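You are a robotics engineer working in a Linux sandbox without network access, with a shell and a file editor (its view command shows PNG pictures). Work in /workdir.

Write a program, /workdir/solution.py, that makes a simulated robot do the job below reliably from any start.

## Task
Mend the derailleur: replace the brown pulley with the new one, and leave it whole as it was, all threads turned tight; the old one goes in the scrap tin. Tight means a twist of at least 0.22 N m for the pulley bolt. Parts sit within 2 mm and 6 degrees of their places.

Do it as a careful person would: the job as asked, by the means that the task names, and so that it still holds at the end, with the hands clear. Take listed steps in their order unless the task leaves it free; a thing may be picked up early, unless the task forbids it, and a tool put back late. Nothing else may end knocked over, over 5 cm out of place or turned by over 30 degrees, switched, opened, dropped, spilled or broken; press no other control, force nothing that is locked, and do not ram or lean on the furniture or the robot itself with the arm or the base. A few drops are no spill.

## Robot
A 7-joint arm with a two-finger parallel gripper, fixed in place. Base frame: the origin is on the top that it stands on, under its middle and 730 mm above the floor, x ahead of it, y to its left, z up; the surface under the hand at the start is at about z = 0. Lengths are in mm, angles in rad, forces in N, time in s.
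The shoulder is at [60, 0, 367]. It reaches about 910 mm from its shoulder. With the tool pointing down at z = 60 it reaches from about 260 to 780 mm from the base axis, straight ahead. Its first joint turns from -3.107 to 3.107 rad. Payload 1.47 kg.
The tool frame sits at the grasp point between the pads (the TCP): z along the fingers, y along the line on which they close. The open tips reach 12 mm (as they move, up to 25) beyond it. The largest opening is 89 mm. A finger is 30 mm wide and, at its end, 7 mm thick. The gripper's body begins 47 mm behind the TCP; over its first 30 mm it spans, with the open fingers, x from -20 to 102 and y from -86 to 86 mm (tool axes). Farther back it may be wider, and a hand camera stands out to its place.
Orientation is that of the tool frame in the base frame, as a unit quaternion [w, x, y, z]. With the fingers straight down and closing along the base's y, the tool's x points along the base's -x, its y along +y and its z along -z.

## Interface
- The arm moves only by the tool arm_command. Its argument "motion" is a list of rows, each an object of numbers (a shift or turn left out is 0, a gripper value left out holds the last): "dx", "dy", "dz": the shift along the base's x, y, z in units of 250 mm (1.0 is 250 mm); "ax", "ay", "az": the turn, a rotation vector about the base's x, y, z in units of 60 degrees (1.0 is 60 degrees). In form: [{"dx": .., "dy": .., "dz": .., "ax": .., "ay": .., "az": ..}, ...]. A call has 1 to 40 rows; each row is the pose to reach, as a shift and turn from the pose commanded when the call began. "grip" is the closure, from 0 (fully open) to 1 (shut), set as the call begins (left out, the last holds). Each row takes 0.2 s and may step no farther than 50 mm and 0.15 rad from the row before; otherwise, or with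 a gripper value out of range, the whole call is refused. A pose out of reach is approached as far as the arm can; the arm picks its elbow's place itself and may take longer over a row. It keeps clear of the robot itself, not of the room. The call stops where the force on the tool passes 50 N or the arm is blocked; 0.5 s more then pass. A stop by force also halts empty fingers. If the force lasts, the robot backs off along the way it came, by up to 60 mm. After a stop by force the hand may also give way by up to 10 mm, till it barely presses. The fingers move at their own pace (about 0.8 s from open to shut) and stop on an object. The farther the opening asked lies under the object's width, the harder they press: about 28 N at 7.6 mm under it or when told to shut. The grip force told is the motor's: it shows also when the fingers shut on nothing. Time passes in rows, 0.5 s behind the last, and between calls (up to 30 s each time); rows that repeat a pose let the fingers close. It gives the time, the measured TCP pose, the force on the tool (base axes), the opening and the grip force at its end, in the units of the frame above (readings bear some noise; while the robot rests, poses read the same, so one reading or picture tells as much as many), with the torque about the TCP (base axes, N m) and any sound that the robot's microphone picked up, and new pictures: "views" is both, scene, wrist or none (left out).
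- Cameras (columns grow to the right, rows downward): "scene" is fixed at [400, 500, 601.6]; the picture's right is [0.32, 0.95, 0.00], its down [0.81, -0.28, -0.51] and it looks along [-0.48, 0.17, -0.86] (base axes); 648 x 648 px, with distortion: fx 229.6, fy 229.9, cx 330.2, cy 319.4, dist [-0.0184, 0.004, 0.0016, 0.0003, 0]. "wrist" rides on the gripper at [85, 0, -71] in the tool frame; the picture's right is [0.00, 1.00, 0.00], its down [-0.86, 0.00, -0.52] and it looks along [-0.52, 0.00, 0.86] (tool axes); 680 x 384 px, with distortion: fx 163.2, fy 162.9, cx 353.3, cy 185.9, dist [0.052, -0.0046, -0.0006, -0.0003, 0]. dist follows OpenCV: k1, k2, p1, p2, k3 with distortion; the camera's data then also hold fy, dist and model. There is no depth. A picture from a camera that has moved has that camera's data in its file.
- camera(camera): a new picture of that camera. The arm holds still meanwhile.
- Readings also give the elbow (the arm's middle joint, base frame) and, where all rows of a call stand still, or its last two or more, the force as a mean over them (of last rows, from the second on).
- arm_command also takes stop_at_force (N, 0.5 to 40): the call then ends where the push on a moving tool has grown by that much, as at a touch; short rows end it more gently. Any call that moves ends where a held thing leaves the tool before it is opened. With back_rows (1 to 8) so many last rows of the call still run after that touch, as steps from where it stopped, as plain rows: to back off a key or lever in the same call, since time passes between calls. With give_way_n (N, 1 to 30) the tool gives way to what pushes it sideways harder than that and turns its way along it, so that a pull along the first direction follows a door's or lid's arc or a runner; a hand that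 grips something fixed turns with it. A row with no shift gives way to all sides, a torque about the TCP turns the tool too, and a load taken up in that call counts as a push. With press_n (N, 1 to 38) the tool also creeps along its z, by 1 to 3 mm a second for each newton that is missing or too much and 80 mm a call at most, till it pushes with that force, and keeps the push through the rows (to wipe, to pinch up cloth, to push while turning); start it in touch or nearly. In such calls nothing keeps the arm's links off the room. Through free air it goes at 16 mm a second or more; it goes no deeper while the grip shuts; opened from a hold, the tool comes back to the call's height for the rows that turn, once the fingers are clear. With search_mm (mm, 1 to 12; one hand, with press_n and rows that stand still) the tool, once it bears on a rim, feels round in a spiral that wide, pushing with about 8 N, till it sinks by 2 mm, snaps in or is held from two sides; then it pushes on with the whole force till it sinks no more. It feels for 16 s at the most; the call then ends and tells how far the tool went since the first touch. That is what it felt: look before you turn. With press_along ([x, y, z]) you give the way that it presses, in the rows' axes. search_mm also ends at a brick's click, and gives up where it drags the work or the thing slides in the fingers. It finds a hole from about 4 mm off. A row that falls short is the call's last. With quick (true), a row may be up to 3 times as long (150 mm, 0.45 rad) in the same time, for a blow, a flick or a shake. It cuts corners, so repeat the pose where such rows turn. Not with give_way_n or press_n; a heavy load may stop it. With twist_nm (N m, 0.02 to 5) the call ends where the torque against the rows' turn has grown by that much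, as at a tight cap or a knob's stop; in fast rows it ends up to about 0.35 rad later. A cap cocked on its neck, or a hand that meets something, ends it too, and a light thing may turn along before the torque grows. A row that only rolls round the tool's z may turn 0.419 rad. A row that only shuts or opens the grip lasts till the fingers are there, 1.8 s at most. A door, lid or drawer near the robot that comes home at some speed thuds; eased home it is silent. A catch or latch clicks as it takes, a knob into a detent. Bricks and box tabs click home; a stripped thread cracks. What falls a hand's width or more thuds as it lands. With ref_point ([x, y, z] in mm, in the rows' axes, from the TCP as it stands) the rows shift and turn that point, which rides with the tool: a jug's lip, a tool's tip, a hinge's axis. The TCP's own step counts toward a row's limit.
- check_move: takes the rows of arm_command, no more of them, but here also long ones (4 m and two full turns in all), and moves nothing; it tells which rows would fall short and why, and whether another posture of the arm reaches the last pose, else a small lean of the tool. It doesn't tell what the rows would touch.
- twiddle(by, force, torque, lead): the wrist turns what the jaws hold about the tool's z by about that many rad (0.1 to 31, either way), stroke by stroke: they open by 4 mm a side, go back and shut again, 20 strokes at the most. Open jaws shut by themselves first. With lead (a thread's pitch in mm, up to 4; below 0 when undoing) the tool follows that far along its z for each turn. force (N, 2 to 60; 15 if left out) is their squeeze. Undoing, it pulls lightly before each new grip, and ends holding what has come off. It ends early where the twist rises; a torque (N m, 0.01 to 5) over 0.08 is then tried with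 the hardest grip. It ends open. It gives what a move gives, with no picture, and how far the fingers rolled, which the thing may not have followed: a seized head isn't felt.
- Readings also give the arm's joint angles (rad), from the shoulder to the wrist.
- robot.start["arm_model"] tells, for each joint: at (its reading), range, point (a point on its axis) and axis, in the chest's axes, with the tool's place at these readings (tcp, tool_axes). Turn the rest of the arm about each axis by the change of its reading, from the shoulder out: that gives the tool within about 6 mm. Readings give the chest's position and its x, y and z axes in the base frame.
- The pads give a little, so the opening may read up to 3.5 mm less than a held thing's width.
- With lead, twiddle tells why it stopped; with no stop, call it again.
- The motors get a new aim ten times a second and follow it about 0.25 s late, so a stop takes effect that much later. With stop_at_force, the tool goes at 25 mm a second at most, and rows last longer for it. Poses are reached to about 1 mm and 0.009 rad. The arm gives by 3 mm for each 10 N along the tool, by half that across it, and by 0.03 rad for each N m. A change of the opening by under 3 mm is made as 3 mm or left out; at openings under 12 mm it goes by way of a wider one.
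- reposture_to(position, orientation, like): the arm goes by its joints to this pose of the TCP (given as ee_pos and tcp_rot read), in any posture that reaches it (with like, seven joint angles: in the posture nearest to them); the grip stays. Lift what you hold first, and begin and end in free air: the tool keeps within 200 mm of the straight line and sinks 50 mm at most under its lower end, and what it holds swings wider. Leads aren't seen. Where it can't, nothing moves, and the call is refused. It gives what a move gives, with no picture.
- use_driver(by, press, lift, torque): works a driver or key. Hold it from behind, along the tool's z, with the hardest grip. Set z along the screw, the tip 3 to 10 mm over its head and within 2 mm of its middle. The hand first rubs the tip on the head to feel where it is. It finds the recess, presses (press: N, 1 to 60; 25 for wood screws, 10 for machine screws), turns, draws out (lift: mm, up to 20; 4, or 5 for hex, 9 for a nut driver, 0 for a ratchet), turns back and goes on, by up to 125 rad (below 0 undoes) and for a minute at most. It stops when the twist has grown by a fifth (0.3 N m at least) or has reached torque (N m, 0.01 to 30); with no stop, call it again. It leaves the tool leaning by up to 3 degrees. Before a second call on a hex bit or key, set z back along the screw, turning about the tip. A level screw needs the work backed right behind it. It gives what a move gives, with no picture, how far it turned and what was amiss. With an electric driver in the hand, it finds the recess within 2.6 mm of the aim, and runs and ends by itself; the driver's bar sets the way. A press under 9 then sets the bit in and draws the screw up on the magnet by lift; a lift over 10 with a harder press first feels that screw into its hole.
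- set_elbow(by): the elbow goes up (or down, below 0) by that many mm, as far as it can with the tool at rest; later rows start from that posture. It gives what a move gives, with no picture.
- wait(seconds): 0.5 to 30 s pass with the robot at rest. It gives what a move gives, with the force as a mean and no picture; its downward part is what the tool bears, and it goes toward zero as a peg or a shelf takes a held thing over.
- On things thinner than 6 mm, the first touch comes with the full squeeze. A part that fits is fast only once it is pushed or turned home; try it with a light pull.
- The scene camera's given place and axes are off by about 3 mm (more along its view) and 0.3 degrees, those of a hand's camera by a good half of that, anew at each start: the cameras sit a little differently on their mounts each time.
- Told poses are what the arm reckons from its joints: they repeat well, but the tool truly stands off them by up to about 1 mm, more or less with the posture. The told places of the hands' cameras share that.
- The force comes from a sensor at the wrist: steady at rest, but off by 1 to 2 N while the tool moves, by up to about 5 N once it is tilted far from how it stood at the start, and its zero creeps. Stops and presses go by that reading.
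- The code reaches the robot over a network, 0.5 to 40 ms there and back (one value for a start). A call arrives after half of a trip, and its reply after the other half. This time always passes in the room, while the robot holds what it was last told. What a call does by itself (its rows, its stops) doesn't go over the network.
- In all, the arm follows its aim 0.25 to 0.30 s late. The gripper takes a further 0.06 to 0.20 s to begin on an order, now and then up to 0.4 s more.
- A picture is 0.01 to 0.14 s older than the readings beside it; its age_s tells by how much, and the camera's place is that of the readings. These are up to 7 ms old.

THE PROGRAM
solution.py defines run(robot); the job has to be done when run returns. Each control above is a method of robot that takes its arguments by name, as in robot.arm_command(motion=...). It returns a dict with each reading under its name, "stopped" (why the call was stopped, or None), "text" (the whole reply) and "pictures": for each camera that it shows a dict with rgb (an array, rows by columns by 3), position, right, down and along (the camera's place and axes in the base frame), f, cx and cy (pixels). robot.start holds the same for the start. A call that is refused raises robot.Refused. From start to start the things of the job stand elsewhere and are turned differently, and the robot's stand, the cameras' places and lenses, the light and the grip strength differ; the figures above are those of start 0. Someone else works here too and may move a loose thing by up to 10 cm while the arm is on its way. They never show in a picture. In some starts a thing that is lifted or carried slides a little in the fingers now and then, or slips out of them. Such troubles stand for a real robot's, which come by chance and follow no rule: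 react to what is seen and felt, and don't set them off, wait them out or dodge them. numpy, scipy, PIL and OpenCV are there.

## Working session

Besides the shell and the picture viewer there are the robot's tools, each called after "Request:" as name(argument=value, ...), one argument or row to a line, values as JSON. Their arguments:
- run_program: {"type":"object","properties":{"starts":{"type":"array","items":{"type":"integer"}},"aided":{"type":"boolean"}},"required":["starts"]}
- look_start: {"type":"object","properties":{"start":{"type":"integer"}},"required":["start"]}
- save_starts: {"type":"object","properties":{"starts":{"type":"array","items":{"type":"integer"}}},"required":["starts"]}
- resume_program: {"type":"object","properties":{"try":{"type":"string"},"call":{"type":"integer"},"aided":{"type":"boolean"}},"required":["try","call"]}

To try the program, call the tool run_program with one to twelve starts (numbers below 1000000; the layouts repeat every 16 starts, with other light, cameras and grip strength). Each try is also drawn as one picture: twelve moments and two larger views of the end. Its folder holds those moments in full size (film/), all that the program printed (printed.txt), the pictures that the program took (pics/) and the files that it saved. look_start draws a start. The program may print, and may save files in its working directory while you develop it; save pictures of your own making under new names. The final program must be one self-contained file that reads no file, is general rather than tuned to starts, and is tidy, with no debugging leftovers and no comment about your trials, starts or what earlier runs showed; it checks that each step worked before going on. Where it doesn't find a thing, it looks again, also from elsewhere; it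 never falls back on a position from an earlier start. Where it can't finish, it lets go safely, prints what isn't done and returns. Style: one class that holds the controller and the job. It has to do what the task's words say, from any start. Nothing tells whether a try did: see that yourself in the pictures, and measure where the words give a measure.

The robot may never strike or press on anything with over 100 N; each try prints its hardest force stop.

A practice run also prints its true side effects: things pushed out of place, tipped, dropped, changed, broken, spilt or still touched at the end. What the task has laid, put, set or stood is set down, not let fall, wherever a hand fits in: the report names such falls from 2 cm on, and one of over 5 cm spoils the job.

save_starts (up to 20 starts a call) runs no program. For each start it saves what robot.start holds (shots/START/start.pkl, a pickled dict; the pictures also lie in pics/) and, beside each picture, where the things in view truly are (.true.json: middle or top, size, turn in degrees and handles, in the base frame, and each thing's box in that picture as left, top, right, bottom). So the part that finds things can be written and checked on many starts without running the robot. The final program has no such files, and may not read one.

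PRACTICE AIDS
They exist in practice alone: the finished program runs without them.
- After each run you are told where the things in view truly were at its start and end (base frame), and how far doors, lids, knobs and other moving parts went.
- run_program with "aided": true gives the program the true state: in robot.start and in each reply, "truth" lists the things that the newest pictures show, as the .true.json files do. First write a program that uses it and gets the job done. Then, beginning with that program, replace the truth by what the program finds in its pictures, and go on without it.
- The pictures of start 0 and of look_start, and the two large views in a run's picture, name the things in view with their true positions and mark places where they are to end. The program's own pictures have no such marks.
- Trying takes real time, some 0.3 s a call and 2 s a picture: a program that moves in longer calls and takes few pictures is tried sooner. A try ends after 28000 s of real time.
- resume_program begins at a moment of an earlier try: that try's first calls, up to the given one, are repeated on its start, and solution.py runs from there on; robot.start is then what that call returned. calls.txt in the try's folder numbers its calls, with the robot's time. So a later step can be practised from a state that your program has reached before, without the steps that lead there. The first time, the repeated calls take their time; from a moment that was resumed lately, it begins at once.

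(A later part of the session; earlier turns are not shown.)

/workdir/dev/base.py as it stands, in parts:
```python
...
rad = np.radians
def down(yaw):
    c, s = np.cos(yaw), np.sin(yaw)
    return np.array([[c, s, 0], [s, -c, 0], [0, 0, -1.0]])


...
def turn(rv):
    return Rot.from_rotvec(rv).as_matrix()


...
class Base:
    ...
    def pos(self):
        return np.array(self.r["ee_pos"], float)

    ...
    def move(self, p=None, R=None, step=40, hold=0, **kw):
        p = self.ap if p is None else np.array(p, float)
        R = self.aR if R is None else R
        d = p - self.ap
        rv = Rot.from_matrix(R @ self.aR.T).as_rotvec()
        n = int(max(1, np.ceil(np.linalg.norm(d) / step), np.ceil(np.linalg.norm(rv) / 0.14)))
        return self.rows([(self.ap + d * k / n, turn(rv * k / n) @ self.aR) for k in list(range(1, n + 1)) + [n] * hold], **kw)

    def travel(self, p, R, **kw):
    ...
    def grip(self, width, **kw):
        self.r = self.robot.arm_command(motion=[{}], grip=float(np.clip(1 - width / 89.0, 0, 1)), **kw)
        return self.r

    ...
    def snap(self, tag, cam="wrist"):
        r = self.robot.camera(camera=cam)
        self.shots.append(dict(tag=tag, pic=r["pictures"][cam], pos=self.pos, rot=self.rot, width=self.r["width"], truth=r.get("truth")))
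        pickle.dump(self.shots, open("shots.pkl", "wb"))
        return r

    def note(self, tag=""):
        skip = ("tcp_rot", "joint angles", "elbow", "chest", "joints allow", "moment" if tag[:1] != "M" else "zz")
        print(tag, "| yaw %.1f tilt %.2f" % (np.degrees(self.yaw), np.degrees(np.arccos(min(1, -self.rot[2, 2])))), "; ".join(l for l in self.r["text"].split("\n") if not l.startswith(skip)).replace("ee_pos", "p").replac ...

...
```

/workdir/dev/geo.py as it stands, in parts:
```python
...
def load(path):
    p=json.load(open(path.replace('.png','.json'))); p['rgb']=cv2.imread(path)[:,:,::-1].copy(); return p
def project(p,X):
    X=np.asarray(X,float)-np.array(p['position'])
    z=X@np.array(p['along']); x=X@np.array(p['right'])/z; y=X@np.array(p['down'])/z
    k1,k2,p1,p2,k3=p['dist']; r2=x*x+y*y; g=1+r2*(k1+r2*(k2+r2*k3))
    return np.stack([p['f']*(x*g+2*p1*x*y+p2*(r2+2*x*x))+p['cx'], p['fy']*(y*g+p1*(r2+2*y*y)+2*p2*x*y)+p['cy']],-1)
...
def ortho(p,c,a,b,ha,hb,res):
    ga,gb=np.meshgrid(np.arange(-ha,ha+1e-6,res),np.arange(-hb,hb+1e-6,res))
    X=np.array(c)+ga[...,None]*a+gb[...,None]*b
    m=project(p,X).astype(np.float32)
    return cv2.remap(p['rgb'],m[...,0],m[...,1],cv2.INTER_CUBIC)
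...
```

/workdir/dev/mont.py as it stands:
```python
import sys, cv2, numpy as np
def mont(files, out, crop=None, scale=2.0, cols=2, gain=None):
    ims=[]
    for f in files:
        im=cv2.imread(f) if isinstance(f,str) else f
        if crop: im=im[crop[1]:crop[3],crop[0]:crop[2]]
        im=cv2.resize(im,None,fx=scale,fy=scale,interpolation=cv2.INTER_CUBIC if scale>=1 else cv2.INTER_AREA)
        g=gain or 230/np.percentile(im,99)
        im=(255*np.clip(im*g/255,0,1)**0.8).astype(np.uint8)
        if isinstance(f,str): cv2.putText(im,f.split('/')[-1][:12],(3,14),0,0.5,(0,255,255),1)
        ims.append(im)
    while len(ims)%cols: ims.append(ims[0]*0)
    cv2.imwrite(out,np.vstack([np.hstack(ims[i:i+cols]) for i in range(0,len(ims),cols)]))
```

Request:
resume_program(
  try="011_start6",
  call=233,
  aided=true,
)

```text
start 6: the program ran to its end; ended at 616 s after 21 calls; force stops 0; side effects: wm key is still touched; picture: runs/012_start6/film.png
truly, at the start (base frame, mm): black pulley middle [268.0, 524.0, 68.0], turned 135.0 degrees; new pulley middle [194.0, 739.0, 23.0], turned 135.0 degrees; cage plate middle [244.0, 548.0, 77.0], turned 135.0 degrees; pulley bolt middle [268.0, 524.0, 70.0], turned 135.0 degrees; pulley bolt middle [220.0, 572.0, 70.0], turned 135.0 degrees; brown pulley middle [220.0, 572.0, 68.0], turned 135.0 degrees; scrap tin top [456.0, 449.0, 13.0], turned 135.0 degrees; clamped derailleur middle [249.0, 518.0, 38.0], turned 135.0 degrees; derailleur leaflet middle [158.0, 258.0, 133.0], turned 140.0 degrees; tee handle hex key middle [82.0, 669.0, 58.0], turned 135.0 degrees; repair board middle [272.0, 576.0, 22.0], turned 135.0 degrees; scrap tin middle [456.0, 449.0, 21.0], turned 135.0 degrees
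truly, at the end (base frame, mm): black pulley middle [268.0, 524.0, 68.0], turned 135.0 degrees; new pulley middle [220.0, 573.0, 68.0], turned 134.0 degrees; cage plate middle [243.0, 548.0, 77.0], turned 135.0 degrees; pulley bolt middle [268.0, 525.0, 74.0], turned 46.0 degrees; pulley bolt middle [220.0, 573.0, 70.0], turned -148.0 degrees; brown pulley middle [456.0, 449.0, 17.0], turned 45.0 degrees; scrap tin top [456.0, 449.0, 13.0], turned 135.0 degrees; tee handle hex key middle [220.0, 572.0, 122.0], turned 0.0 degrees; clamped derailleur middle [249.0, 519.0, 38.0], turned 135.0 degrees; repair board middle [272.0, 577.0, 22.0], turned 135.0 degrees; scrap tin middle [456.0, 449.0, 21.0], turned 135.0 degrees; derailleur leaflet middle [158.0, 258.0, 133.0], turned 140.0 degrees
   settle 3 [-0.1 -0.  -0.2]
grip | yaw 135.0 tilt 0.26 t: 512.4; p: [81.3, 669.3, 101.0]; force: [0.5, 0.2, 0.5]; mean force: [0.41, 0.13, 0.3]; width: 15.7; ff: 22.8
   truth [('tee handl', [81.0, 669.0, 147.0], 135.0, 2, [101.0, 193.0])]
   settle 0 [-0.3  0.1 -0.1]
M driver | yaw -78.2 tilt 1.06 t: 575.2; p: [220.2, 571.8, 171.6]; force: [0.2, -0.3, 0.2]; moment: [0.04, 0.01, -0.02]; width: 15.7; ff: 22.9; turned: 12.287
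   truth [('pulley bo', [268.0, 525.0, 74.0], 46.0, 0, [64.0, 83.0]), ('tee handl', [220.0, 571.0, 129.0], -78.0, 1, [83.0, 175.0])]
M driver | yaw -0.3 tilt 1.02 t: 614.5; p: [219.8, 572.1, 164.4]; force: [-1.2, 1.1, 0.0]; moment: [0.04, 0.28, 0.0]; width: 16.1; ff: 23.5; turned: 12.182; stopped: the twist has grown
   truth [('pulley bo', [268.0, 525.0, 74.0], 46.0, 0, [64.0, 83.0]), ('pulley bo', [220.0, 573.0, 70.0], -148.0, 0, [61.0, 80.0]), ('tee handl', [220.0, 572.0, 122.0], 0.0, 1, [76.0, 167.0])]
M wait | yaw -0.3 tilt 1.13 t: 615.5; p: [219.7, 572.1, 164.4]; force: [-1.3, 0.9, -0.1]; mean force: [-1.2, 0.79, 0.04]; moment: [0.05, 0.22, 0.0]; width: 16.1; ff: 22.5
```

```bash
cd /workdir; tail -1 runs/012_start6/calls.txt; cat dev/base.py > solution.py; cat >> solution.py <<'EOF'


def run(robot):
    b = Base(robot)
    b.move(b.ap - 1.5 * Z, hold=2)
    for i in range(22):
        b.move(R=turn(-Z * rad(3)) @ b.aR, hold=2)
        t = [x["yaw"] for x in robot.camera(camera="scene")["truth"] if "bolt" in x["name"] or "key" in x["name"]] if i % 2 else ""
        print(i, "%.1f" % np.degrees(b.yaw), b.r["moment"], b.r["mean force"], b.r["width"], b.r["ee_pos"], b.r.get("heard"), t)
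EOF
```

```text
254 615.5 s wait
```

Request:
resume_program(
  try="012_start6",
  call=254,
  aided=true,
)

```text
start 6: the program ran to its end; ended at 642 s after 34 calls; force stops 0; side effects: wm key is still touched; picture: runs/013_start6/film.png
truly, at the start (base frame, mm): black pulley middle [268.0, 524.0, 68.0], turned 135.0 degrees; new pulley middle [194.0, 739.0, 23.0], turned 135.0 degrees; cage plate middle [244.0, 548.0, 77.0], turned 135.0 degrees; pulley bolt middle [268.0, 524.0, 70.0], turned 135.0 degrees; pulley bolt middle [220.0, 572.0, 70.0], turned 135.0 degrees; brown pulley middle [220.0, 572.0, 68.0], turned 135.0 degrees; scrap tin top [456.0, 449.0, 13.0], turned 135.0 degrees; clamped derailleur middle [249.0, 518.0, 38.0], turned 135.0 degrees; derailleur leaflet middle [158.0, 258.0, 133.0], turned 140.0 degrees; tee handle hex key middle [82.0, 669.0, 58.0], turned 135.0 degrees; repair board middle [272.0, 576.0, 22.0], turned 135.0 degrees; scrap tin middle [456.0, 449.0, 21.0], turned 135.0 degrees
truly, at the end (base frame, mm): black pulley middle [245.0, 506.0, 68.0], turned 112.0 degrees; new pulley middle [220.0, 569.0, 68.0], turned 111.0 degrees; cage plate middle [232.0, 538.0, 77.0], turned 112.0 degrees; pulley bolt middle [245.0, 506.0, 74.0], turned 22.0 degrees; pulley bolt middle [220.0, 570.0, 70.0], turned -172.0 degrees; brown pulley middle [456.0, 449.0, 17.0], turned 45.0 degrees; scrap tin top [456.0, 449.0, 13.0], turned 135.0 degrees; tee handle hex key middle [220.0, 570.0, 122.0], turned -33.0 degrees; clamped derailleur middle [226.0, 508.0, 38.0], turned 112.0 degrees; repair board middle [272.0, 577.0, 22.0], turned 135.0 degrees; scrap tin middle [456.0, 449.0, 21.0], turned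 135.0 degrees; derailleur leaflet middle [158.0, 258.0, 133.0], turned 140.0 degrees
0 -3.2 [0.02, 0.2, 0.0] [-1.89, -0.55, 3.08] 16.1 [219.9, 572.2, 164.3] None 
1 -6.3 [0.05, 0.07, 0.1] [-1.27, 0.65, 2.75] 16.1 [219.1, 572.2, 164.3] None [46.0, -149.0, -6.0]
2 -8.3 [-0.07, 0.05, 0.51] [-1.03, 2.4, 2.59] 16.1 [219.3, 572.0, 164.3] None 
3 -10.8 [-0.04, 0.06, 0.84] [-1.09, 2.64, 2.57] 16.8 [219.1, 572.9, 164.1] None [46.0, -149.0, -9.0]
4 -13.7 [-0.04, 0.02, 0.89] [-0.62, 2.62, 2.44] 17.8 [219.0, 573.0, 164.1] None 
5 -16.7 [-0.08, 0.17, 0.95] [-0.97, 1.66, 2.95] 19.6 [219.1, 572.9, 164.0] None [46.0, -149.0, -9.0]
6 -19.5 [-0.08, 0.08, 0.95] [-0.96, 2.68, 2.08] 21.3 [219.1, 573.0, 163.9] None 
7 -22.5 [-0.06, 0.16, 0.97] [-1.05, 2.6, 2.32] 22.8 [219.1, 573.0, 163.7] None [46.0, -149.0, -10.0]
8 -25.5 [0.02, -0.08, 0.94] [-1.66, 0.86, 3.26] 24.8 [219.2, 573.2, 163.6] None 
9 -28.4 [0.1, -0.12, 1.04] [-1.29, 1.48, 2.92] 26.2 [219.3, 572.9, 163.6] None [46.0, -149.0, -10.0]
10 -31.3 [0.08, -0.14, 1.15] [-1.5, 1.83, 2.76] 28.0 [219.2, 572.9, 163.8] None 
11 -33.9 [0.08, -0.22, 1.36] [-1.44, 1.54, 2.97] 30.1 [219.4, 572.8, 163.7] None [45.0, -149.0, -11.0]
12 -36.6 [0.11, -0.22, 1.42] [-1.51, 2.01, 2.61] 31.5 [219.4, 573.0, 163.7] None 
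13 -39.6 [0.07, -0.07, 1.38] [-0.68, 0.71, 2.8] 33.9 [219.3, 573.1, 163.5] None [45.0, -149.0, -11.0]
14 -43.1 [0.16, 0.0, 1.2] [2.12, 1.87, 0.79] 34.3 [222.0, 572.3, 163.4] None 
15 -46.7 [0.01, 0.13, 1.02] [2.28, -1.72, 3.79] 34.3 [222.2, 570.5, 163.7] None [38.0, -156.0, -18.0]
16 -49.3 [0.02, 0.05, 1.28] [1.59, -2.45, 4.1] 34.6 [221.0, 570.9, 163.5] None 
17 -52.3 [0.03, -0.1, 1.23] [0.84, -2.29, 3.69] 34.6 [219.6, 571.9, 163.6] None [33.0, -161.0, -22.0]
18 -54.6 [0.06, -0.03, 1.53] [0.33, -4.01, 4.33] 35.3 [220.1, 571.4, 163.7] None 
19 -58.6 [0.03, 0.19, 1.11] [-1.65, -2.32, 3.99] 35.3 [218.5, 572.5, 163.7] None [27.0, -167.0, -28.0]
20 -60.4 [0.17, 0.13, 1.81] [-0.54, -1.59, 3.43] 36.4 [218.5, 572.4, 163.8] None 
21 -64.7 [-0.08, 0.18, 0.94] [-0.69, -3.42, 4.78] 36.4 [219.4, 571.8, 163.7] None [22.0, -172.0, -33.0]
```

```bash
cd /workdir; cat dev/base.py > solution.py; cat >> solution.py <<'EOF'


def run(robot):
    b = Base(robot)
    b.move([*b.pos[:2], 370])
    b.snap("up")
    b.travel([290, 400, 350], down(rad(60)))
    r = b.snap("survey")
    C = np.array([t["centre"] for t in r["truth"] if t["name"] == "cage plate"][0]) * [1, 1, 0]
    b.move(C + 330 * Z - 20 * v, down(rad(45)))
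    b.move(C + 200 * Z - 20 * v, down(rad(45)))
    b.snap("mid")
    R = down(rad(45))
    b.move(C + 125 * Z, R); b.snap("obl45")
    b.move(C + 125 * Z - 60 * v, R); b.snap("top45")
    R = down(rad(-45))
    b.move(C + 125 * Z, R); b.snap("obl-45")
    b.move(C + 125 * Z + 85 * u, R); b.snap("top-45")
    R = down(rad(135))
    b.travel(C + 125 * Z - 85 * u, R); b.snap("top135")
    b.move(C + 125 * Z, R); b.snap("obl135")
    b.grip(0)
    b.move(C + 112 * Z, R)
    b.move(C + 105 * Z, stop_at_force=2)
    b.move(b.pos - 1.5 * Z, hold=3); b.note("touch")
    b.move(C + 160 * Z, grip=0)
    b.move(C + 160 * Z + 170 * u - 30 * v, R); b.snap("key135")
    b.move(C + 150 * Z + 50 * u + 60 * v, down(rad(45)))
    b.move(C + 90 * Z + 20 * u + 100 * v, down(rad(45))); b.snap("rack45")
EOF
```

```text
(no output)
```

Request:
run_program(
  starts=[16,17,18,20,21,23,24,25,26,28,29,31],
  aided=true,
)

```text
start 16: the program ran to its end; ended at 36 s after 31 calls; force stops 0; side effects: none; picture: runs/014_start16/film.png
truly, at the start (base frame, mm): black pulley middle [232.0, 489.0, 68.0], turned 135.0 degrees; new pulley middle [159.0, 704.0, 23.0], turned 135.0 degrees; cage plate middle [208.0, 513.0, 77.0], turned 135.0 degrees; pulley bolt middle [232.0, 489.0, 70.0], turned 135.0 degrees; pulley bolt middle [184.0, 537.0, 70.0], turned 135.0 degrees; brown pulley middle [184.0, 537.0, 68.0], turned 135.0 degrees; scrap tin top [421.0, 414.0, 13.0], turned 135.0 degrees; derailleur leaflet middle [153.0, 257.0, 133.0], turned 133.0 degrees; clamped derailleur middle [214.0, 483.0, 38.0], turned 135.0 degrees; scrap tin middle [421.0, 414.0, 21.0], turned 135.0 degrees; repair board middle [237.0, 541.0, 22.0], turned 135.0 degrees
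truly, at the end (base frame, mm): black pulley middle [232.0, 489.0, 68.0], turned 135.0 degrees; new pulley middle [159.0, 704.0, 23.0], turned 135.0 degrees; cage plate middle [208.0, 513.0, 77.0], turned 135.0 degrees; pulley bolt middle [232.0, 489.0, 70.0], turned 135.0 degrees; pulley bolt middle [184.0, 537.0, 70.0], turned 135.0 degrees; brown pulley middle [184.0, 537.0, 68.0], turned 135.0 degrees; scrap tin top [421.0, 414.0, 13.0], turned 135.0 degrees; repair board middle [237.0, 541.0, 22.0], turned 135.0 degrees; clamped derailleur middle [214.0, 483.0, 38.0], turned 135.0 degrees; tee handle hex key middle [47.0, 634.0, 58.0], turned 135.0 degrees; scrap tin middle [421.0, 414.0, 21.0], turned 135.0 degrees; derailleur leaflet middle [153.0, 257.0, 133.0], turned 133.0 degrees
touch | yaw 134.8 tilt 0.23 t: 26.9; p: [207.8, 512.9, 107.1]; force: [0.4, -0.8, 2.8]; mean force: [0.33, -0.77, 2.71]; width: 0.0; ff: 21.5

start 17: the program ran to its end; ended at 34 s after 31 calls; force stops 0; side effects: none; picture: runs/014_start17/film.png
truly, at the start (base frame, mm): black pulley middle [339.0, 453.0, 68.0], turned 135.0 degrees; new pulley middle [265.0, 668.0, 23.0], turned 135.0 degrees; cage plate middle [315.0, 477.0, 77.0], turned 135.0 degrees; pulley bolt middle [339.0, 453.0, 70.0], turned 135.0 degrees; pulley bolt middle [291.0, 501.0, 70.0], turned 135.0 degrees; brown pulley middle [291.0, 501.0, 68.0], turned 135.0 degrees; scrap tin top [527.0, 378.0, 13.0], turned 135.0 degrees; derailleur leaflet middle [217.0, 242.0, 133.0], turned 135.0 degrees; clamped derailleur middle [320.0, 447.0, 38.0], turned 135.0 degrees; scrap tin middle [527.0, 378.0, 21.0], turned 135.0 degrees; repair board middle [343.0, 506.0, 22.0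], turned 135.0 degrees; tee handle hex key middle [153.0, 599.0, 58.0], turned 135.0 degrees
truly, at the end (base frame, mm): black pulley middle [339.0, 453.0, 68.0], turned 135.0 degrees; new pulley middle [265.0, 668.0, 23.0], turned 135.0 degrees; cage plate middle [315.0, 477.0, 77.0], turned 135.0 degrees; pulley bolt middle [339.0, 453.0, 70.0], turned 135.0 degrees; pulley bolt middle [291.0, 501.0, 70.0], turned 135.0 degrees; brown pulley middle [291.0, 501.0, 68.0], turned 135.0 degrees; scrap tin top [527.0, 378.0, 13.0], turned 135.0 degrees; repair board middle [343.0, 506.0, 22.0], turned 135.0 degrees; clamped derailleur middle [320.0, 447.0, 38.0], turned 135.0 degrees; tee handle hex key middle [153.0, 599.0, 58.0], turned 135.0 degrees; scrap tin middle [527.0, 378.0, 21.0], turned 135.0 degrees; derailleur leaflet middle [217.0, 242.0, 133.0], turned 135.0 degrees
touch | yaw 135.0 tilt 0.11 t: 26.3; p: [314.8, 477.3, 107.7]; force: [-0.1, -0.6, 2.2]; mean force: [-0.03, -0.68, 2.16]; width: 0.0; ff: 22.3

start 18: the program ran to its end; ended at 35 s after 31 calls; force stops 0; side effects: none; picture: runs/014_start18/film.png
truly, at the start (base frame, mm): black pulley middle [268.0, 524.0, 68.0], turned 135.0 degrees; new pulley middle [194.0, 739.0, 23.0], turned 135.0 degrees; cage plate middle [244.0, 548.0, 77.0], turned 135.0 degrees; pulley bolt middle [268.0, 524.0, 70.0], turned 135.0 degrees; pulley bolt middle [220.0, 572.0, 70.0], turned 135.0 degrees; brown pulley middle [220.0, 572.0, 68.0], turned 135.0 degrees; scrap tin top [456.0, 449.0, 13.0], turned 135.0 degrees; scrap tin middle [456.0, 449.0, 21.0], turned 135.0 degrees; derailleur leaflet middle [179.0, 256.0, 133.0], turned 135.0 degrees; clamped derailleur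 middle [249.0, 518.0, 38.0], turned 135.0 degrees; repair board middle [272.0, 576.0, 22.0], turned 135.0 degrees
truly, at the end (base frame, mm): black pulley middle [268.0, 524.0, 68.0], turned 135.0 degrees; new pulley middle [194.0, 739.0, 23.0], turned 135.0 degrees; cage plate middle [244.0, 548.0, 77.0], turned 135.0 degrees; pulley bolt middle [268.0, 524.0, 70.0], turned 135.0 degrees; pulley bolt middle [220.0, 572.0, 70.0], turned 135.0 degrees; brown pulley middle [220.0, 572.0, 68.0], turned 135.0 degrees; scrap tin top [456.0, 449.0, 13.0], turned 135.0 degrees; repair board middle [272.0, 576.0, 22.0], turned 135.0 degrees; clamped derailleur middle [249.0, 518.0, 38.0], turned 135.0 degrees; tee handle hex key middle [82.0, 669.0, 58.0], turned 135.0 degrees; scrap tin middle [456.0, 449.0, 21.0], turned 135.0 degrees; derailleur leaflet middle [179.0, 256.0, 133.0], turned 135.0 degrees
touch | yaw 135.0 tilt 0.11 t: 26.6; p: [244.5, 547.9, 107.8]; force: [-0.2, -0.8, 2.5]; mean force: [-0.24, -0.91, 2.37]; width: 0.0; ff: 22.0

start 20: the program ran to its end; ended at 33 s after 30 calls; force stops 0; side effects: none; picture: runs/014_start20/film.png
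truly, at the start (base frame, mm): black pulley middle [303.0, 489.0, 68.0], turned 135.0 degrees; new pulley middle [230.0, 704.0, 23.0], turned 135.0 degrees; cage plate middle [279.0, 513.0, 77.0], turned 135.0 degrees; brown pulley middle [255.0, 537.0, 68.0], turned 135.0 degrees; scrap tin top [491.0, 414.0, 13.0], turned 135.0 degrees; derailleur leaflet middle [172.0, 238.0, 133.0], turned 144.0 degrees; clamped derailleur middle [284.0, 483.0, 38.0], turned 135.0 degrees; repair board middle [307.0, 541.0, 22.0], turned 135.0 degrees; scrap tin middle [491.0, 414.0, 21.0], turned 135.0 degrees; tee handle hex key middle [117.0, 634.0, 58.0], turned 135.0 degrees
truly, at the end (base frame, mm): black pulley middle [303.0, 489.0, 68.0], turned 135.0 degrees; new pulley middle [230.0, 704.0, 23.0], turned 135.0 degrees; cage plate middle [279.0, 513.0, 77.0], turned 135.0 degrees; pulley bolt middle [303.0, 489.0, 70.0], turned 135.0 degrees; pulley bolt middle [255.0, 537.0, 70.0], turned 135.0 degrees; brown pulley middle [255.0, 537.0, 68.0], turned 135.0 degrees; scrap tin top [491.0, 414.0, 13.0], turned 135.0 degrees; repair board middle [307.0, 541.0, 22.0], turned 135.0 degrees; clamped derailleur middle [284.0, 483.0, 38.0], turned 135.0 degrees; tee handle hex key middle [117.0, 634.0, 58.0], turned 135.0 degrees; scrap tin middle [491.0, 414.0, 21.0], turned 135.0 degrees; derailleur leaflet middle [172.0, 238.0, 133.0], turned 144.0 degrees
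touch | yaw 135.0 tilt 0.00 t: 25.4; p: [279.4, 513.2, 107.8]; force: [0.1, -1.2, 2.5]; mean force: [0.05, -1.24, 2.38]; width: 0.0; ff: 17.8

start 21: the program ran to its end; ended at 33 s after 31 calls; force stops 0; side effects: none; picture: runs/014_start21/film.png
truly, at the start (base frame, mm): black pulley middle [339.0, 383.0, 68.0], turned 135.0 degrees; new pulley middle [265.0, 598.0, 23.0], turned 135.0 degrees; cage plate middle [315.0, 407.0, 77.0], turned 135.0 degrees; pulley bolt middle [339.0, 383.0, 70.0], turned 135.0 degrees; pulley bolt middle [291.0, 431.0, 70.0], turned 135.0 degrees; brown pulley middle [291.0, 431.0, 68.0], turned 135.0 degrees; scrap tin top [527.0, 308.0, 13.0], turned 135.0 degrees; scrap tin middle [527.0, 308.0, 21.0], turned 135.0 degrees; clamped derailleur middle [320.0, 377.0, 38.0], turned 135.0 degrees; repair board middle [343.0, 435.0, 22.0], turned 135.0 degrees; derailleur leaflet middle [265.0, 95.0, 137.0], turned 114.0 degrees; tee handle hex key middle [153.0, 528.0, 58.0], turned 135.0 degrees
truly, at the end (base frame, mm): black pulley middle [339.0, 383.0, 68.0], turned 135.0 degrees; new pulley middle [265.0, 598.0, 23.0], turned 135.0 degrees; cage plate middle [315.0, 407.0, 77.0], turned 135.0 degrees; pulley bolt middle [339.0, 383.0, 70.0], turned 135.0 degrees; pulley bolt middle [291.0, 431.0, 70.0], turned 135.0 degrees; brown pulley middle [291.0, 431.0, 68.0], turned 135.0 degrees; scrap tin top [527.0, 308.0, 13.0], turned 135.0 degrees; repair board middle [343.0, 435.0, 22.0], turned 135.0 degrees; clamped derailleur middle [320.0, 377.0, 38.0], turned 135.0 degrees; tee handle hex key middle [153.0, 528.0, 58.0], turned 135.0 degrees; scrap tin middle [527.0, 308.0, 21.0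], turned 135.0 degrees; derailleur leaflet middle [265.0, 95.0, 137.0], turned 114.0 degrees
touch | yaw 134.8 tilt 0.16 t: 25.6; p: [315.2, 407.3, 107.8]; force: [0.8, -0.3, 2.1]; mean force: [0.79, -0.5, 2.35]; width: 0.0; ff: 21.9

start 23: the program ran to its end; ended at 34 s after 30 calls; force stops 0; side effects: none; picture: runs/014_start23/film.png
truly, at the start (base frame, mm): black pulley middle [339.0, 453.0, 68.0], turned 135.0 degrees; new pulley middle [265.0, 668.0, 23.0], turned 135.0 degrees; cage plate middle [314.0, 477.0, 77.0], turned 135.0 degrees; brown pulley middle [290.0, 501.0, 68.0], turned 135.0 degrees; scrap tin top [527.0, 379.0, 13.0], turned 135.0 degrees; tee handle hex key middle [153.0, 599.0, 58.0], turned 135.0 degrees; derailleur leaflet middle [178.0, 226.0, 133.0], turned 141.0 degrees; linen napkin middle [-403.0, 590.0, 131.0], its own corners [[-407.0, 358.0, 132.0], [-190.0, 570.0, 134.0], [-394.0, 799.0, 131.0], [-613.0, 587.0, 131.0]], 100% lying open
truly, at the end (base frame, mm): black pulley middle [339.0, 453.0, 68.0], turned 135.0 degrees; new pulley middle [265.0, 668.0, 23.0], turned 135.0 degrees; cage plate middle [314.0, 477.0, 77.0], turned 135.0 degrees; pulley bolt middle [339.0, 453.0, 70.0], turned 135.0 degrees; pulley bolt middle [290.0, 501.0, 70.0], turned 135.0 degrees; brown pulley middle [290.0, 501.0, 68.0], turned 135.0 degrees; scrap tin top [527.0, 379.0, 13.0], turned 135.0 degrees; repair board middle [343.0, 506.0, 22.0], turned 135.0 degrees; clamped derailleur middle [320.0, 447.0, 38.0], turned 135.0 degrees; tee handle hex key middle [153.0, 599.0, 58.0], turned 135.0 degrees; scrap tin middle [527.0, 379.0, 21.0], turned 135.0 degrees; derailleur leaflet middle [178.0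, 226.0, 133.0], turned 141.0 degrees
touch | yaw 134.8 tilt 0.16 t: 26.5; p: [313.8, 476.9, 107.4]; force: [-0.2, -0.1, 2.6]; mean force: [-0.21, -0.34, 2.49]; width: 0.0; ff: 22.4

start 24: the program ran to its end; ended at 33 s after 30 calls; force stops 0; side effects: none; picture: runs/014_start24/film.png
truly, at the start (base frame, mm): black pulley middle [339.0, 453.0, 68.0], turned 135.0 degrees; new pulley middle [265.0, 668.0, 23.0], turned 135.0 degrees; cage plate middle [314.0, 477.0, 77.0], turned 135.0 degrees; brown pulley middle [290.0, 501.0, 68.0], turned 135.0 degrees; scrap tin top [527.0, 379.0, 13.0], turned 135.0 degrees; tee handle hex key middle [153.0, 599.0, 58.0], turned 135.0 degrees; derailleur leaflet middle [235.0, 214.0, 133.0], turned 136.0 degrees; clamped derailleur middle [320.0, 447.0, 38.0], turned 135.0 degrees; repair board middle [343.0, 506.0, 22.0], turned 135.0 degrees
truly, at the end (base frame, mm): black pulley middle [339.0, 453.0, 68.0], turned 135.0 degrees; new pulley middle [265.0, 668.0, 23.0], turned 135.0 degrees; cage plate middle [315.0, 477.0, 77.0], turned 135.0 degrees; pulley bolt middle [339.0, 453.0, 70.0], turned 135.0 degrees; pulley bolt middle [290.0, 501.0, 70.0], turned 135.0 degrees; brown pulley middle [290.0, 501.0, 68.0], turned 135.0 degrees; scrap tin top [527.0, 379.0, 13.0], turned 135.0 degrees; repair board middle [343.0, 506.0, 22.0], turned 135.0 degrees; clamped derailleur middle [320.0, 447.0, 38.0], turned 135.0 degrees; tee handle hex key middle [153.0, 599.0, 58.0], turned 135.0 degrees; scrap tin middle [527.0, 379.0, 21.0], turned 135.0 degrees; derailleur leaflet middle [235.0, 214.0, 133.0], turned 136.0 degrees
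touch | yaw 134.7 tilt 0.16 t: 25.4; p: [314.6, 476.8, 107.9]; force: [-0.2, -0.6, 2.4]; mean force: [-0.23, -0.75, 2.42]; width: 0.0; ff: 21.5

start 25: the program ran to its end; ended at 34 s after 30 calls; force stops 0; side effects: none; picture: runs/014_start25/film.png
truly, at the start (base frame, mm): black pulley middle [339.0, 453.0, 68.0], turned 135.0 degrees; new pulley middle [265.0, 668.0, 23.0], turned 135.0 degrees; cage plate middle [314.0, 477.0, 77.0], turned 135.0 degrees; brown pulley middle [290.0, 501.0, 68.0], turned 135.0 degrees; scrap tin top [527.0, 379.0, 13.0], turned 135.0 degrees; tee handle hex key middle [153.0, 599.0, 58.0], turned 135.0 degrees; clamped derailleur middle [320.0, 447.0, 38.0], turned 135.0 degrees; repair board middle [343.0, 506.0, 22.0], turned 135.0 degrees; derailleur leaflet middle [230.0, 222.0, 133.0], turned 137.0 degrees; scrap tin middle [527.0, 379.0, 21.0], turned 135.0 degrees
truly, at the end (base frame, mm): black pulley middle [339.0, 453.0, 68.0], turned 135.0 degrees; new pulley middle [265.0, 668.0, 23.0], turned 135.0 degrees; cage plate middle [314.0, 477.0, 77.0], turned 135.0 degrees; pulley bolt middle [339.0, 453.0, 70.0], turned 135.0 degrees; pulley bolt middle [290.0, 501.0, 70.0], turned 135.0 degrees; brown pulley middle [290.0, 501.0, 68.0], turned 135.0 degrees; scrap tin top [527.0, 379.0, 13.0], turned 135.0 degrees; repair board middle [343.0, 506.0, 22.0], turned 135.0 degrees; clamped derailleur middle [320.0, 447.0, 38.0], turned 135.0 degrees; tee handle hex key middle [153.0, 599.0, 58.0], turned 135.0 degrees; scrap tin middle [527.0, 379.0, 21.0], turned 135.0 degrees; derailleur leaflet middle [230.0, 222.0, 133.0], turned 137.0 degrees
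touch | yaw 134.9 tilt 0.11 t: 26.2; p: [313.8, 476.9, 107.5]; force: [-0.2, -0.3, 2.5]; mean force: [-0.28, -0.45, 2.31]; width: 0.0; ff: 21.6

start 26: the program ran to its end; ended at 32 s after 31 calls; force stops 0; side effects: none; picture: runs/014_start26/film.png
truly, at the start (base frame, mm): black pulley middle [339.0, 383.0, 68.0], turned 135.0 degrees; new pulley middle [265.0, 598.0, 23.0], turned 135.0 degrees; cage plate middle [315.0, 407.0, 77.0], turned 135.0 degrees; pulley bolt middle [339.0, 383.0, 70.0], turned 135.0 degrees; pulley bolt middle [290.0, 431.0, 70.0], turned 135.0 degrees; brown pulley middle [290.0, 431.0, 68.0], turned 135.0 degrees; scrap tin top [527.0, 308.0, 13.0], turned 135.0 degrees; clamped derailleur middle [320.0, 377.0, 38.0], turned 135.0 degrees; derailleur leaflet middle [271.0, 66.0, 133.0], turned 120.0 degrees; repair board middle [343.0, 435.0, 22.0], turned 135.0 degrees; tee handle hex key middle [153.0, 528.0, 58.0], turned 135.0 degrees; scrap tin middle [527.0, 308.0, 21.0], turned 135.0 degrees
truly, at the end (base frame, mm): black pulley middle [339.0, 383.0, 68.0], turned 135.0 degrees; new pulley middle [265.0, 598.0, 23.0], turned 135.0 degrees; cage plate middle [314.0, 407.0, 77.0], turned 135.0 degrees; pulley bolt middle [339.0, 383.0, 70.0], turned 135.0 degrees; pulley bolt middle [290.0, 431.0, 70.0], turned 135.0 degrees; brown pulley middle [290.0, 431.0, 68.0], turned 135.0 degrees; scrap tin top [527.0, 308.0, 13.0], turned 135.0 degrees; repair board middle [343.0, 435.0, 22.0], turned 135.0 degrees; clamped derailleur middle [320.0, 377.0, 38.0], turned 135.0 degrees; tee handle hex key middle [153.0, 528.0, 58.0], turned 135.0 degrees; scrap tin middle [527.0, 308.0, 21.0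], turned 135.0 degrees; derailleur leaflet middle [271.0, 66.0, 133.0], turned 120.0 degrees
touch | yaw 135.1 tilt 0.00 t: 25.6; p: [315.9, 407.2, 107.8]; force: [-0.5, -0.5, 2.8]; mean force: [-0.48, -0.71, 2.49]; width: 0.0; ff: 22.7

start 28: the program ran to its end; ended at 36 s after 31 calls; force stops 0; side effects: none; picture: runs/014_start28/film.png
truly, at the start (base frame, mm): black pulley middle [268.0, 524.0, 68.0], turned 135.0 degrees; new pulley middle [194.0, 739.0, 23.0], turned 135.0 degrees; cage plate middle [244.0, 548.0, 77.0], turned 135.0 degrees; pulley bolt middle [268.0, 524.0, 70.0], turned 135.0 degrees; brown pulley middle [220.0, 572.0, 68.0], turned 135.0 degrees; scrap tin top [456.0, 449.0, 13.0], turned 135.0 degrees; scrap tin middle [456.0, 449.0, 21.0], turned 135.0 degrees; derailleur leaflet middle [132.0, 258.0, 133.0], turned 141.0 degrees; clamped derailleur middle [249.0, 518.0, 38.0], turned 135.0 degrees; repair board middle [272.0, 576.0, 22.0], turned 135.0 degrees
truly, at the end (base frame, mm): black pulley middle [268.0, 524.0, 68.0], turned 135.0 degrees; new pulley middle [194.0, 739.0, 23.0], turned 135.0 degrees; cage plate middle [244.0, 548.0, 77.0], turned 135.0 degrees; pulley bolt middle [268.0, 524.0, 70.0], turned 135.0 degrees; pulley bolt middle [220.0, 572.0, 70.0], turned 135.0 degrees; brown pulley middle [220.0, 572.0, 68.0], turned 135.0 degrees; scrap tin top [456.0, 449.0, 13.0], turned 135.0 degrees; repair board middle [272.0, 576.0, 22.0], turned 135.0 degrees; clamped derailleur middle [249.0, 518.0, 38.0], turned 135.0 degrees; tee handle hex key middle [82.0, 669.0, 58.0], turned 135.0 degrees; scrap tin middle [456.0, 449.0, 21.0], turned 135.0 degrees; derailleur leaflet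 middle [132.0, 258.0, 133.0], turned 141.0 degrees
touch | yaw 135.0 tilt 0.00 t: 28.4; p: [244.5, 547.7, 107.7]; force: [0.0, -0.6, 2.3]; mean force: [-0.09, -0.71, 2.27]; width: 0.0; ff: 22.2

start 29: the program ran to its end; ended at 32 s after 30 calls; force stops 0; side effects: none; picture: runs/014_start29/film.png
truly, at the start (base frame, mm): black pulley middle [303.0, 418.0, 68.0], turned 135.0 degrees; new pulley middle [230.0, 633.0, 23.0], turned 135.0 degrees; cage plate middle [279.0, 442.0, 77.0], turned 135.0 degrees; pulley bolt middle [255.0, 466.0, 70.0], turned 135.0 degrees; brown pulley middle [255.0, 466.0, 68.0], turned 135.0 degrees; scrap tin top [491.0, 343.0, 13.0], turned 135.0 degrees; derailleur leaflet middle [231.0, 181.0, 144.0], turned 110.0 degrees; clamped derailleur middle [285.0, 412.0, 38.0], turned 135.0 degrees; tee handle hex key middle [118.0, 563.0, 58.0], turned 135.0 degrees; repair board middle [307.0, 470.0, 22.0], turned 135.0 degrees; scrap tin middle [491.0, 343.0, 21.0], turned 135.0 degrees
truly, at the end (base frame, mm): black pulley middle [303.0, 418.0, 68.0], turned 135.0 degrees; new pulley middle [230.0, 633.0, 23.0], turned 135.0 degrees; cage plate middle [279.0, 442.0, 77.0], turned 135.0 degrees; pulley bolt middle [303.0, 418.0, 70.0], turned 135.0 degrees; pulley bolt middle [255.0, 466.0, 70.0], turned 135.0 degrees; brown pulley middle [255.0, 466.0, 68.0], turned 135.0 degrees; scrap tin top [491.0, 343.0, 13.0], turned 135.0 degrees; repair board middle [307.0, 470.0, 22.0], turned 135.0 degrees; clamped derailleur middle [285.0, 412.0, 38.0], turned 135.0 degrees; tee handle hex key middle [118.0, 563.0, 58.0], turned 135.0 degrees; scrap tin middle [491.0, 343.0, 21.0], turned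 135.0 degrees; derailleur leaflet middle [231.0, 181.0, 144.0], turned 110.0 degrees
touch | yaw 135.1 tilt 0.23 t: 24.6; p: [279.2, 442.5, 108.0]; force: [-0.4, -0.9, 2.8]; mean force: [-0.37, -0.84, 2.62]; width: 0.0; ff: 21.9

start 31: the program ran to its end; ended at 36 s after 30 calls; force stops 0; side effects: none; picture: runs/014_start31/film.png
truly, at the start (base frame, mm): black pulley middle [268.0, 524.0, 68.0], turned 135.0 degrees; new pulley middle [194.0, 739.0, 23.0], turned 135.0 degrees; cage plate middle [244.0, 548.0, 77.0], turned 135.0 degrees; pulley bolt middle [268.0, 524.0, 70.0], turned 135.0 degrees; pulley bolt middle [220.0, 572.0, 70.0], turned 135.0 degrees; brown pulley middle [220.0, 572.0, 68.0], turned 135.0 degrees; scrap tin top [456.0, 449.0, 13.0], turned 135.0 degrees; derailleur leaflet middle [164.0, 283.0, 133.0], turned 136.0 degrees; clamped derailleur middle [249.0, 518.0, 38.0], turned 135.0 degrees; scrap tin middle [456.0, 449.0, 21.0], turned 135.0 degrees; repair board middle [272.0, 576.0, 22.0], turned 135.0 degrees; tee handle hex key middle [82.0, 669.0, 58.0], turned 135.0 degrees
truly, at the end (base frame, mm): black pulley middle [268.0, 524.0, 68.0], turned 135.0 degrees; new pulley middle [194.0, 739.0, 23.0], turned 135.0 degrees; cage plate middle [244.0, 548.0, 77.0], turned 135.0 degrees; pulley bolt middle [268.0, 524.0, 70.0], turned 135.0 degrees; pulley bolt middle [220.0, 572.0, 70.0], turned 135.0 degrees; brown pulley middle [220.0, 572.0, 68.0], turned 135.0 degrees; scrap tin top [456.0, 449.0, 13.0], turned 135.0 degrees; repair board middle [272.0, 576.0, 22.0], turned 135.0 degrees; clamped derailleur middle [249.0, 518.0, 38.0], turned 135.0 degrees; tee handle hex key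 middle [82.0, 669.0, 58.0], turned 135.0 degrees; scrap tin middle [456.0, 449.0, 21.0], turned 135.0 degrees; derailleur leaflet middle [164.0, 283.0, 133.0], turned 136.0 degrees
touch | yaw 134.8 tilt 0.16 t: 27.9; p: [243.6, 548.3, 107.5]; force: [0.2, -0.5, 2.6]; mean force: [0.07, -0.78, 2.46]; width: 0.0; ff: 14.9
```

```bash
cd /workdir; cat > dev/data.py <<'EOF'
import glob, pickle
def dataset(pat='runs/014_start*'):
    out={}
    for d in sorted(glob.glob(pat)):
        s=pickle.load(open(d+'/shots.pkl','rb')); out[int(d.split('start')[1])]={x['tag']:x for x in s}
    return out
EOF
python3 -c "
import sys,glob; sys.path.insert(0,'dev')
from mont import *
from data import *
D=dataset()
mont([d['obl135']['pic']['rgb'][:,:,::-1] for d in D.values()],'v/a.png',crop=(250,90,460,270),scale=2.2,cols=4)
print([ (k,int(d['obl135']['pic']['rgb'][100:200,200:500].mean()),d['obl135']['pic']['f']) for k,d in D.items()])
"
```

```text
[(16, 61, 163.2), (17, 46, 163.2), (18, 55, 163.2), (20, 52, 163.2), (21, 61, 163.2), (23, 55, 163.2), (24, 53, 163.2), (25, 48, 163.2), (26, 54, 163.2), (28, 46, 163.2), (29, 80, 163.2), (31, 53, 163.2)]
```

View /workdir/v/a.png

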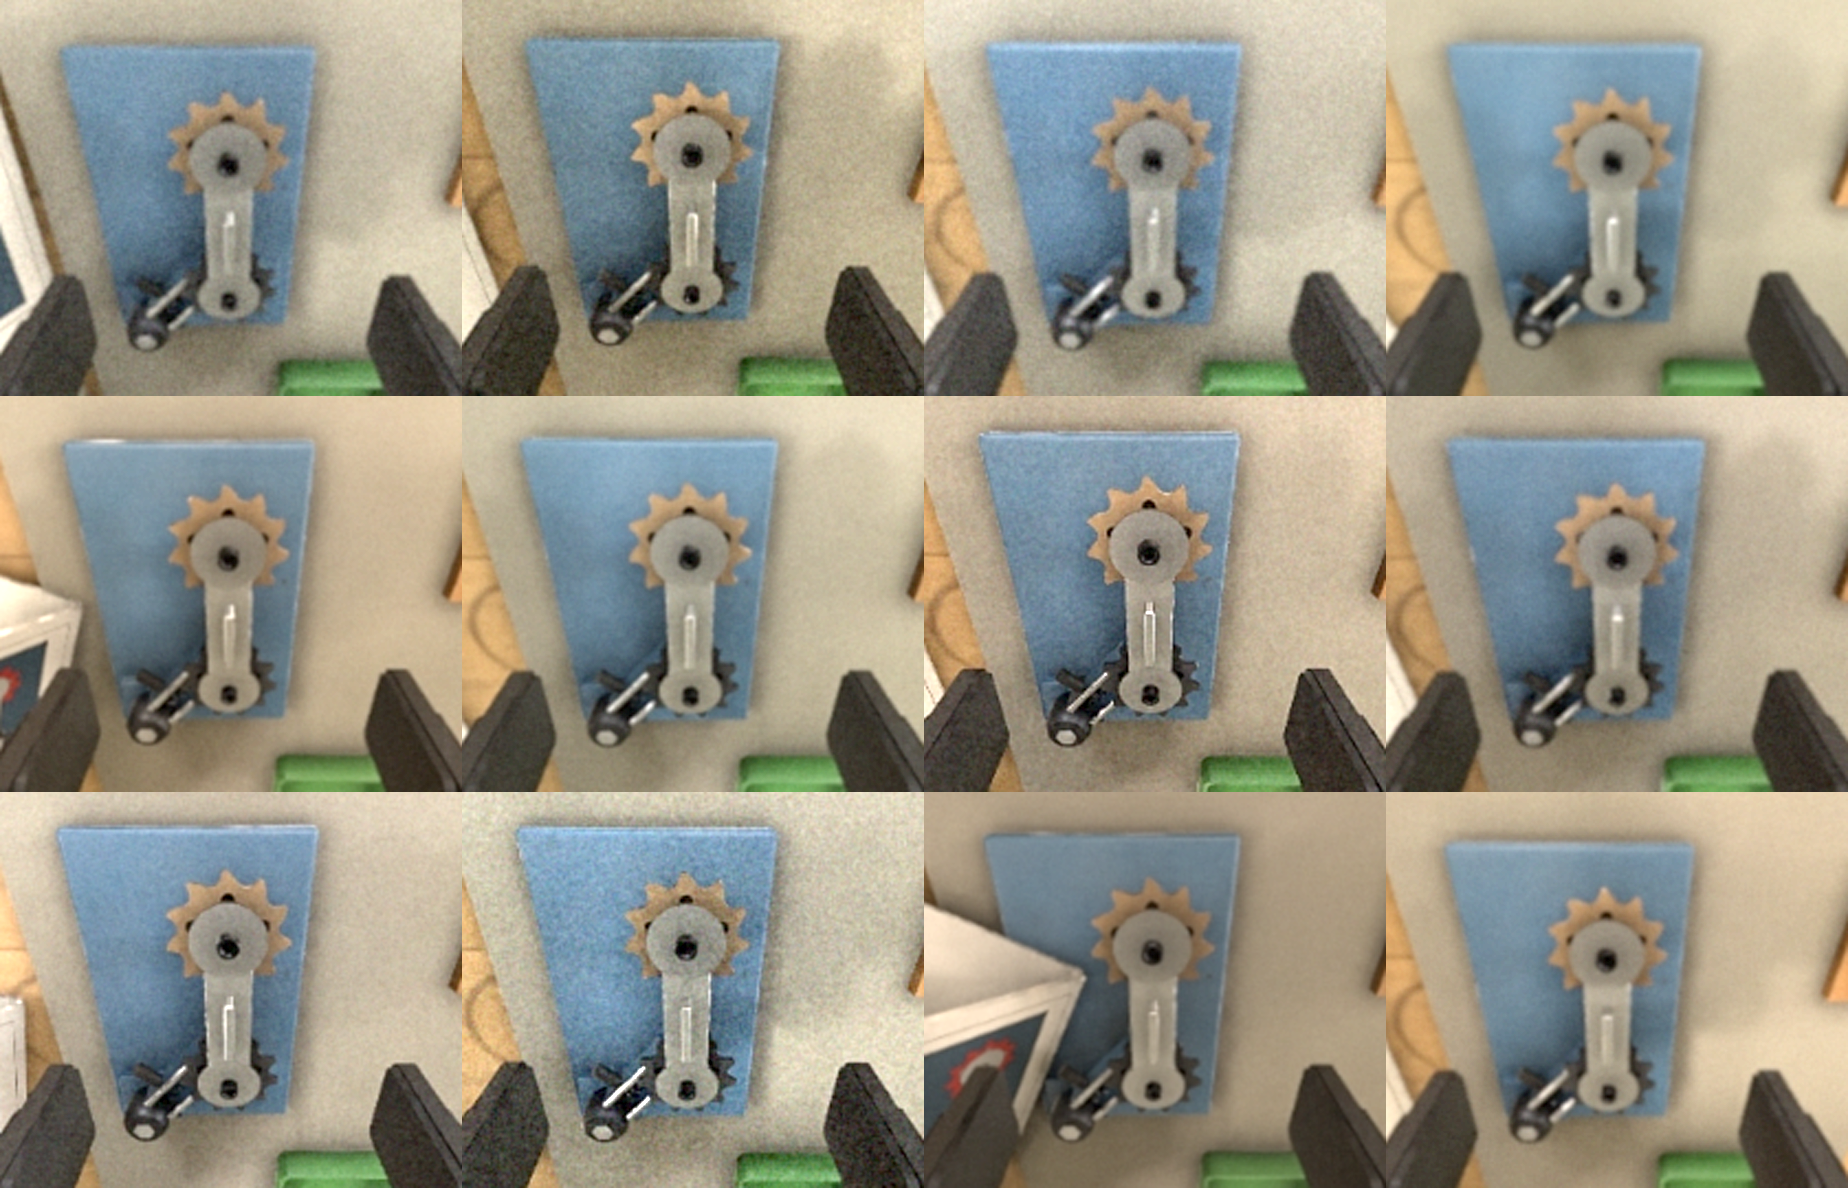

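```bash
cd /workdir; cat > dev/cal.py <<'EOF'
import sys; sys.path.insert(0,'dev')
from geo import *
from data import *
from scipy.optimize import least_squares
from scipy.spatial.transform import Rotation as Rot
from scipy import ndimage as ndi
D=dataset()
def adj(s,t,r=np.zeros(3)):
    p=dict(s['pic']); R=s['rot']; Q=Rot.from_rotvec(R@r).as_matrix()
    p['position']=p['position']+R@t
    for k in('right','down','along'): p[k]=Q@p[k]
    return p
def blob(p,X):
    for it in range(3):
        im=ortho(p,X,U,V,9,9,0.25).astype(float).mean(2)
        g=np.arange(-9,9.01,.25); A,B=np.meshgrid(g,g)
        hi=np.percentile(im,70); lo=np.percentile(im,3)
        m=im<(hi+lo)/2
        lab,n=ndi.label(m); k=lab[np.unravel_index(np.argmin(ndi.gaussian_filter(im,8)+np.hypot(A,B)*.3),im.shape)]
        ys,xs=np.nonzero(lab==k); hull=np.zeros(im.shape,np.uint8); cv2.fillConvexPoly(hull,cv2.convexHull(np.c_[xs,ys]),1)
        X=X+A[hull>0].mean()*U+B[hull>0].mean()*V
    return project(p,X)
out={}
for k,d in D.items():
    C=np.array([t['centre'] for t in d['obl135']['truth'] if t['name']=='cage plate'][0]); C[2]=77.5
    tags=['obl45','top45','obl-45','top-45','top135','obl135']
    obs=[(t,i,blob(d[t]['pic'],C+s*34*U)) for t in tags for i,s in enumerate((1,-1))]
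    def res(x):
        B=[C+34*U+[x[6],x[7],0],C-34*U+[x[8],x[9],0]]
        return np.r_[np.concatenate([project(adj(d[t],x[:3],x[3:6]),B[i])-o for t,i,o in obs])/0.2,x[3:6]/0.002]
    r=least_squares(res,np.zeros(10),loss='soft_l1'); x=r.x
    print(k,'t',np.round(x[:3],2),'r',np.round(np.degrees(x[3:6]),2),'B',np.round(x[6:],2),'rms px',np.round(np.sqrt(np.mean(r.fun[:-3]**2))*.2,2))
    out[k]=x
pickle.dump(out,open('dev/cal.pkl','wb'))
ims=[]
for k in (24,29):
    s=D[k]['top45']; p=adj(s,out[k][:3],out[k][3:6]); w=s['width']; sc=7
    im=cv2.resize(p['rgb'][180:300,380:510,::-1],None,fx=sc,fy=sc,interpolation=cv2.INTER_CUBIC); im=(255*np.clip(im/90.,0,1)**.6).astype(np.uint8)
    for x in(15,-15):
        for y in (w/2,w/2+7):
            for z in (11.5,-8.5,-28.5):
                q=(project(p,s['pos']+s['rot']@[x,y,z])-[380,180]+.5)*sc-.5; cv2.circle(im,tuple(int(a) for a in q),3,(0,0,255) if x>0 else (255,0,0),-1)
    ims.append(im)
cv2.imwrite('v/a.png',np.hstack(ims))
EOF
python3 dev/cal.py
```

```text
16 t [ 4.72 -0.61  7.71] r [-0.   -3.19  0.15] B [ 0.4  -0.75  1.01 -0.81] rms px 1.6
17 t [ 4.63 -0.45  6.33] r [ 0.   -3.57  0.19] B [-0.78  0.42 -0.04 -0.22] rms px 1.31
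18 t [ 3.05 -0.06  8.48] r [ 0.   -3.01 -0.  ] B [-0.32 -0.19 -0.11 -0.15] rms px 1.26
20 t [ 8.52 -0.14  9.27] r [-0.   -5.1  -0.45] B [-0.   -0.29  1.23 -0.55] rms px 1.8
21 t [ 7.13 -1.25  8.31] r [ 0.02 -4.18  0.  ] B [-0.96 -0.6  -0.14 -0.74] rms px 1.52
23 t [3.71 0.06 9.31] r [ 0.   -3.13 -0.01] B [ 0.88 -0.41  0.61 -0.07] rms px 1.36
24 t [1.83 1.1  7.95] r [-0.02 -2.55 -0.62] B [0.19 0.9  0.53 0.64] rms px 1.11
25 t [ 4.08 -0.46  8.81] r [-0.   -3.25  0.01] B [0.37 0.54 0.82 0.32] rms px 1.2
26 t [ 0.04 -1.    3.28] r [ 0.01 -1.03  0.09] B [-1.22 -0.34 -0.67 -0.77] rms px 2.3
28 t [-0.58  0.33  3.24] r [-0.06 -1.03 -0.54] B [ 0.19 -0.14  0.53 -0.4 ] rms px 1.65
29 t [ 6.33 -0.12 10.33] r [ 0.   -4.17  0.22] B [-0.31  0.31 -0.46  0.58] rms px 1.39
31 t [ 9.88  1.   12.33] r [-0.02 -5.14 -0.56] B [-0.66 -0.4  -0.09 -1.1 ] rms px 2.17
```

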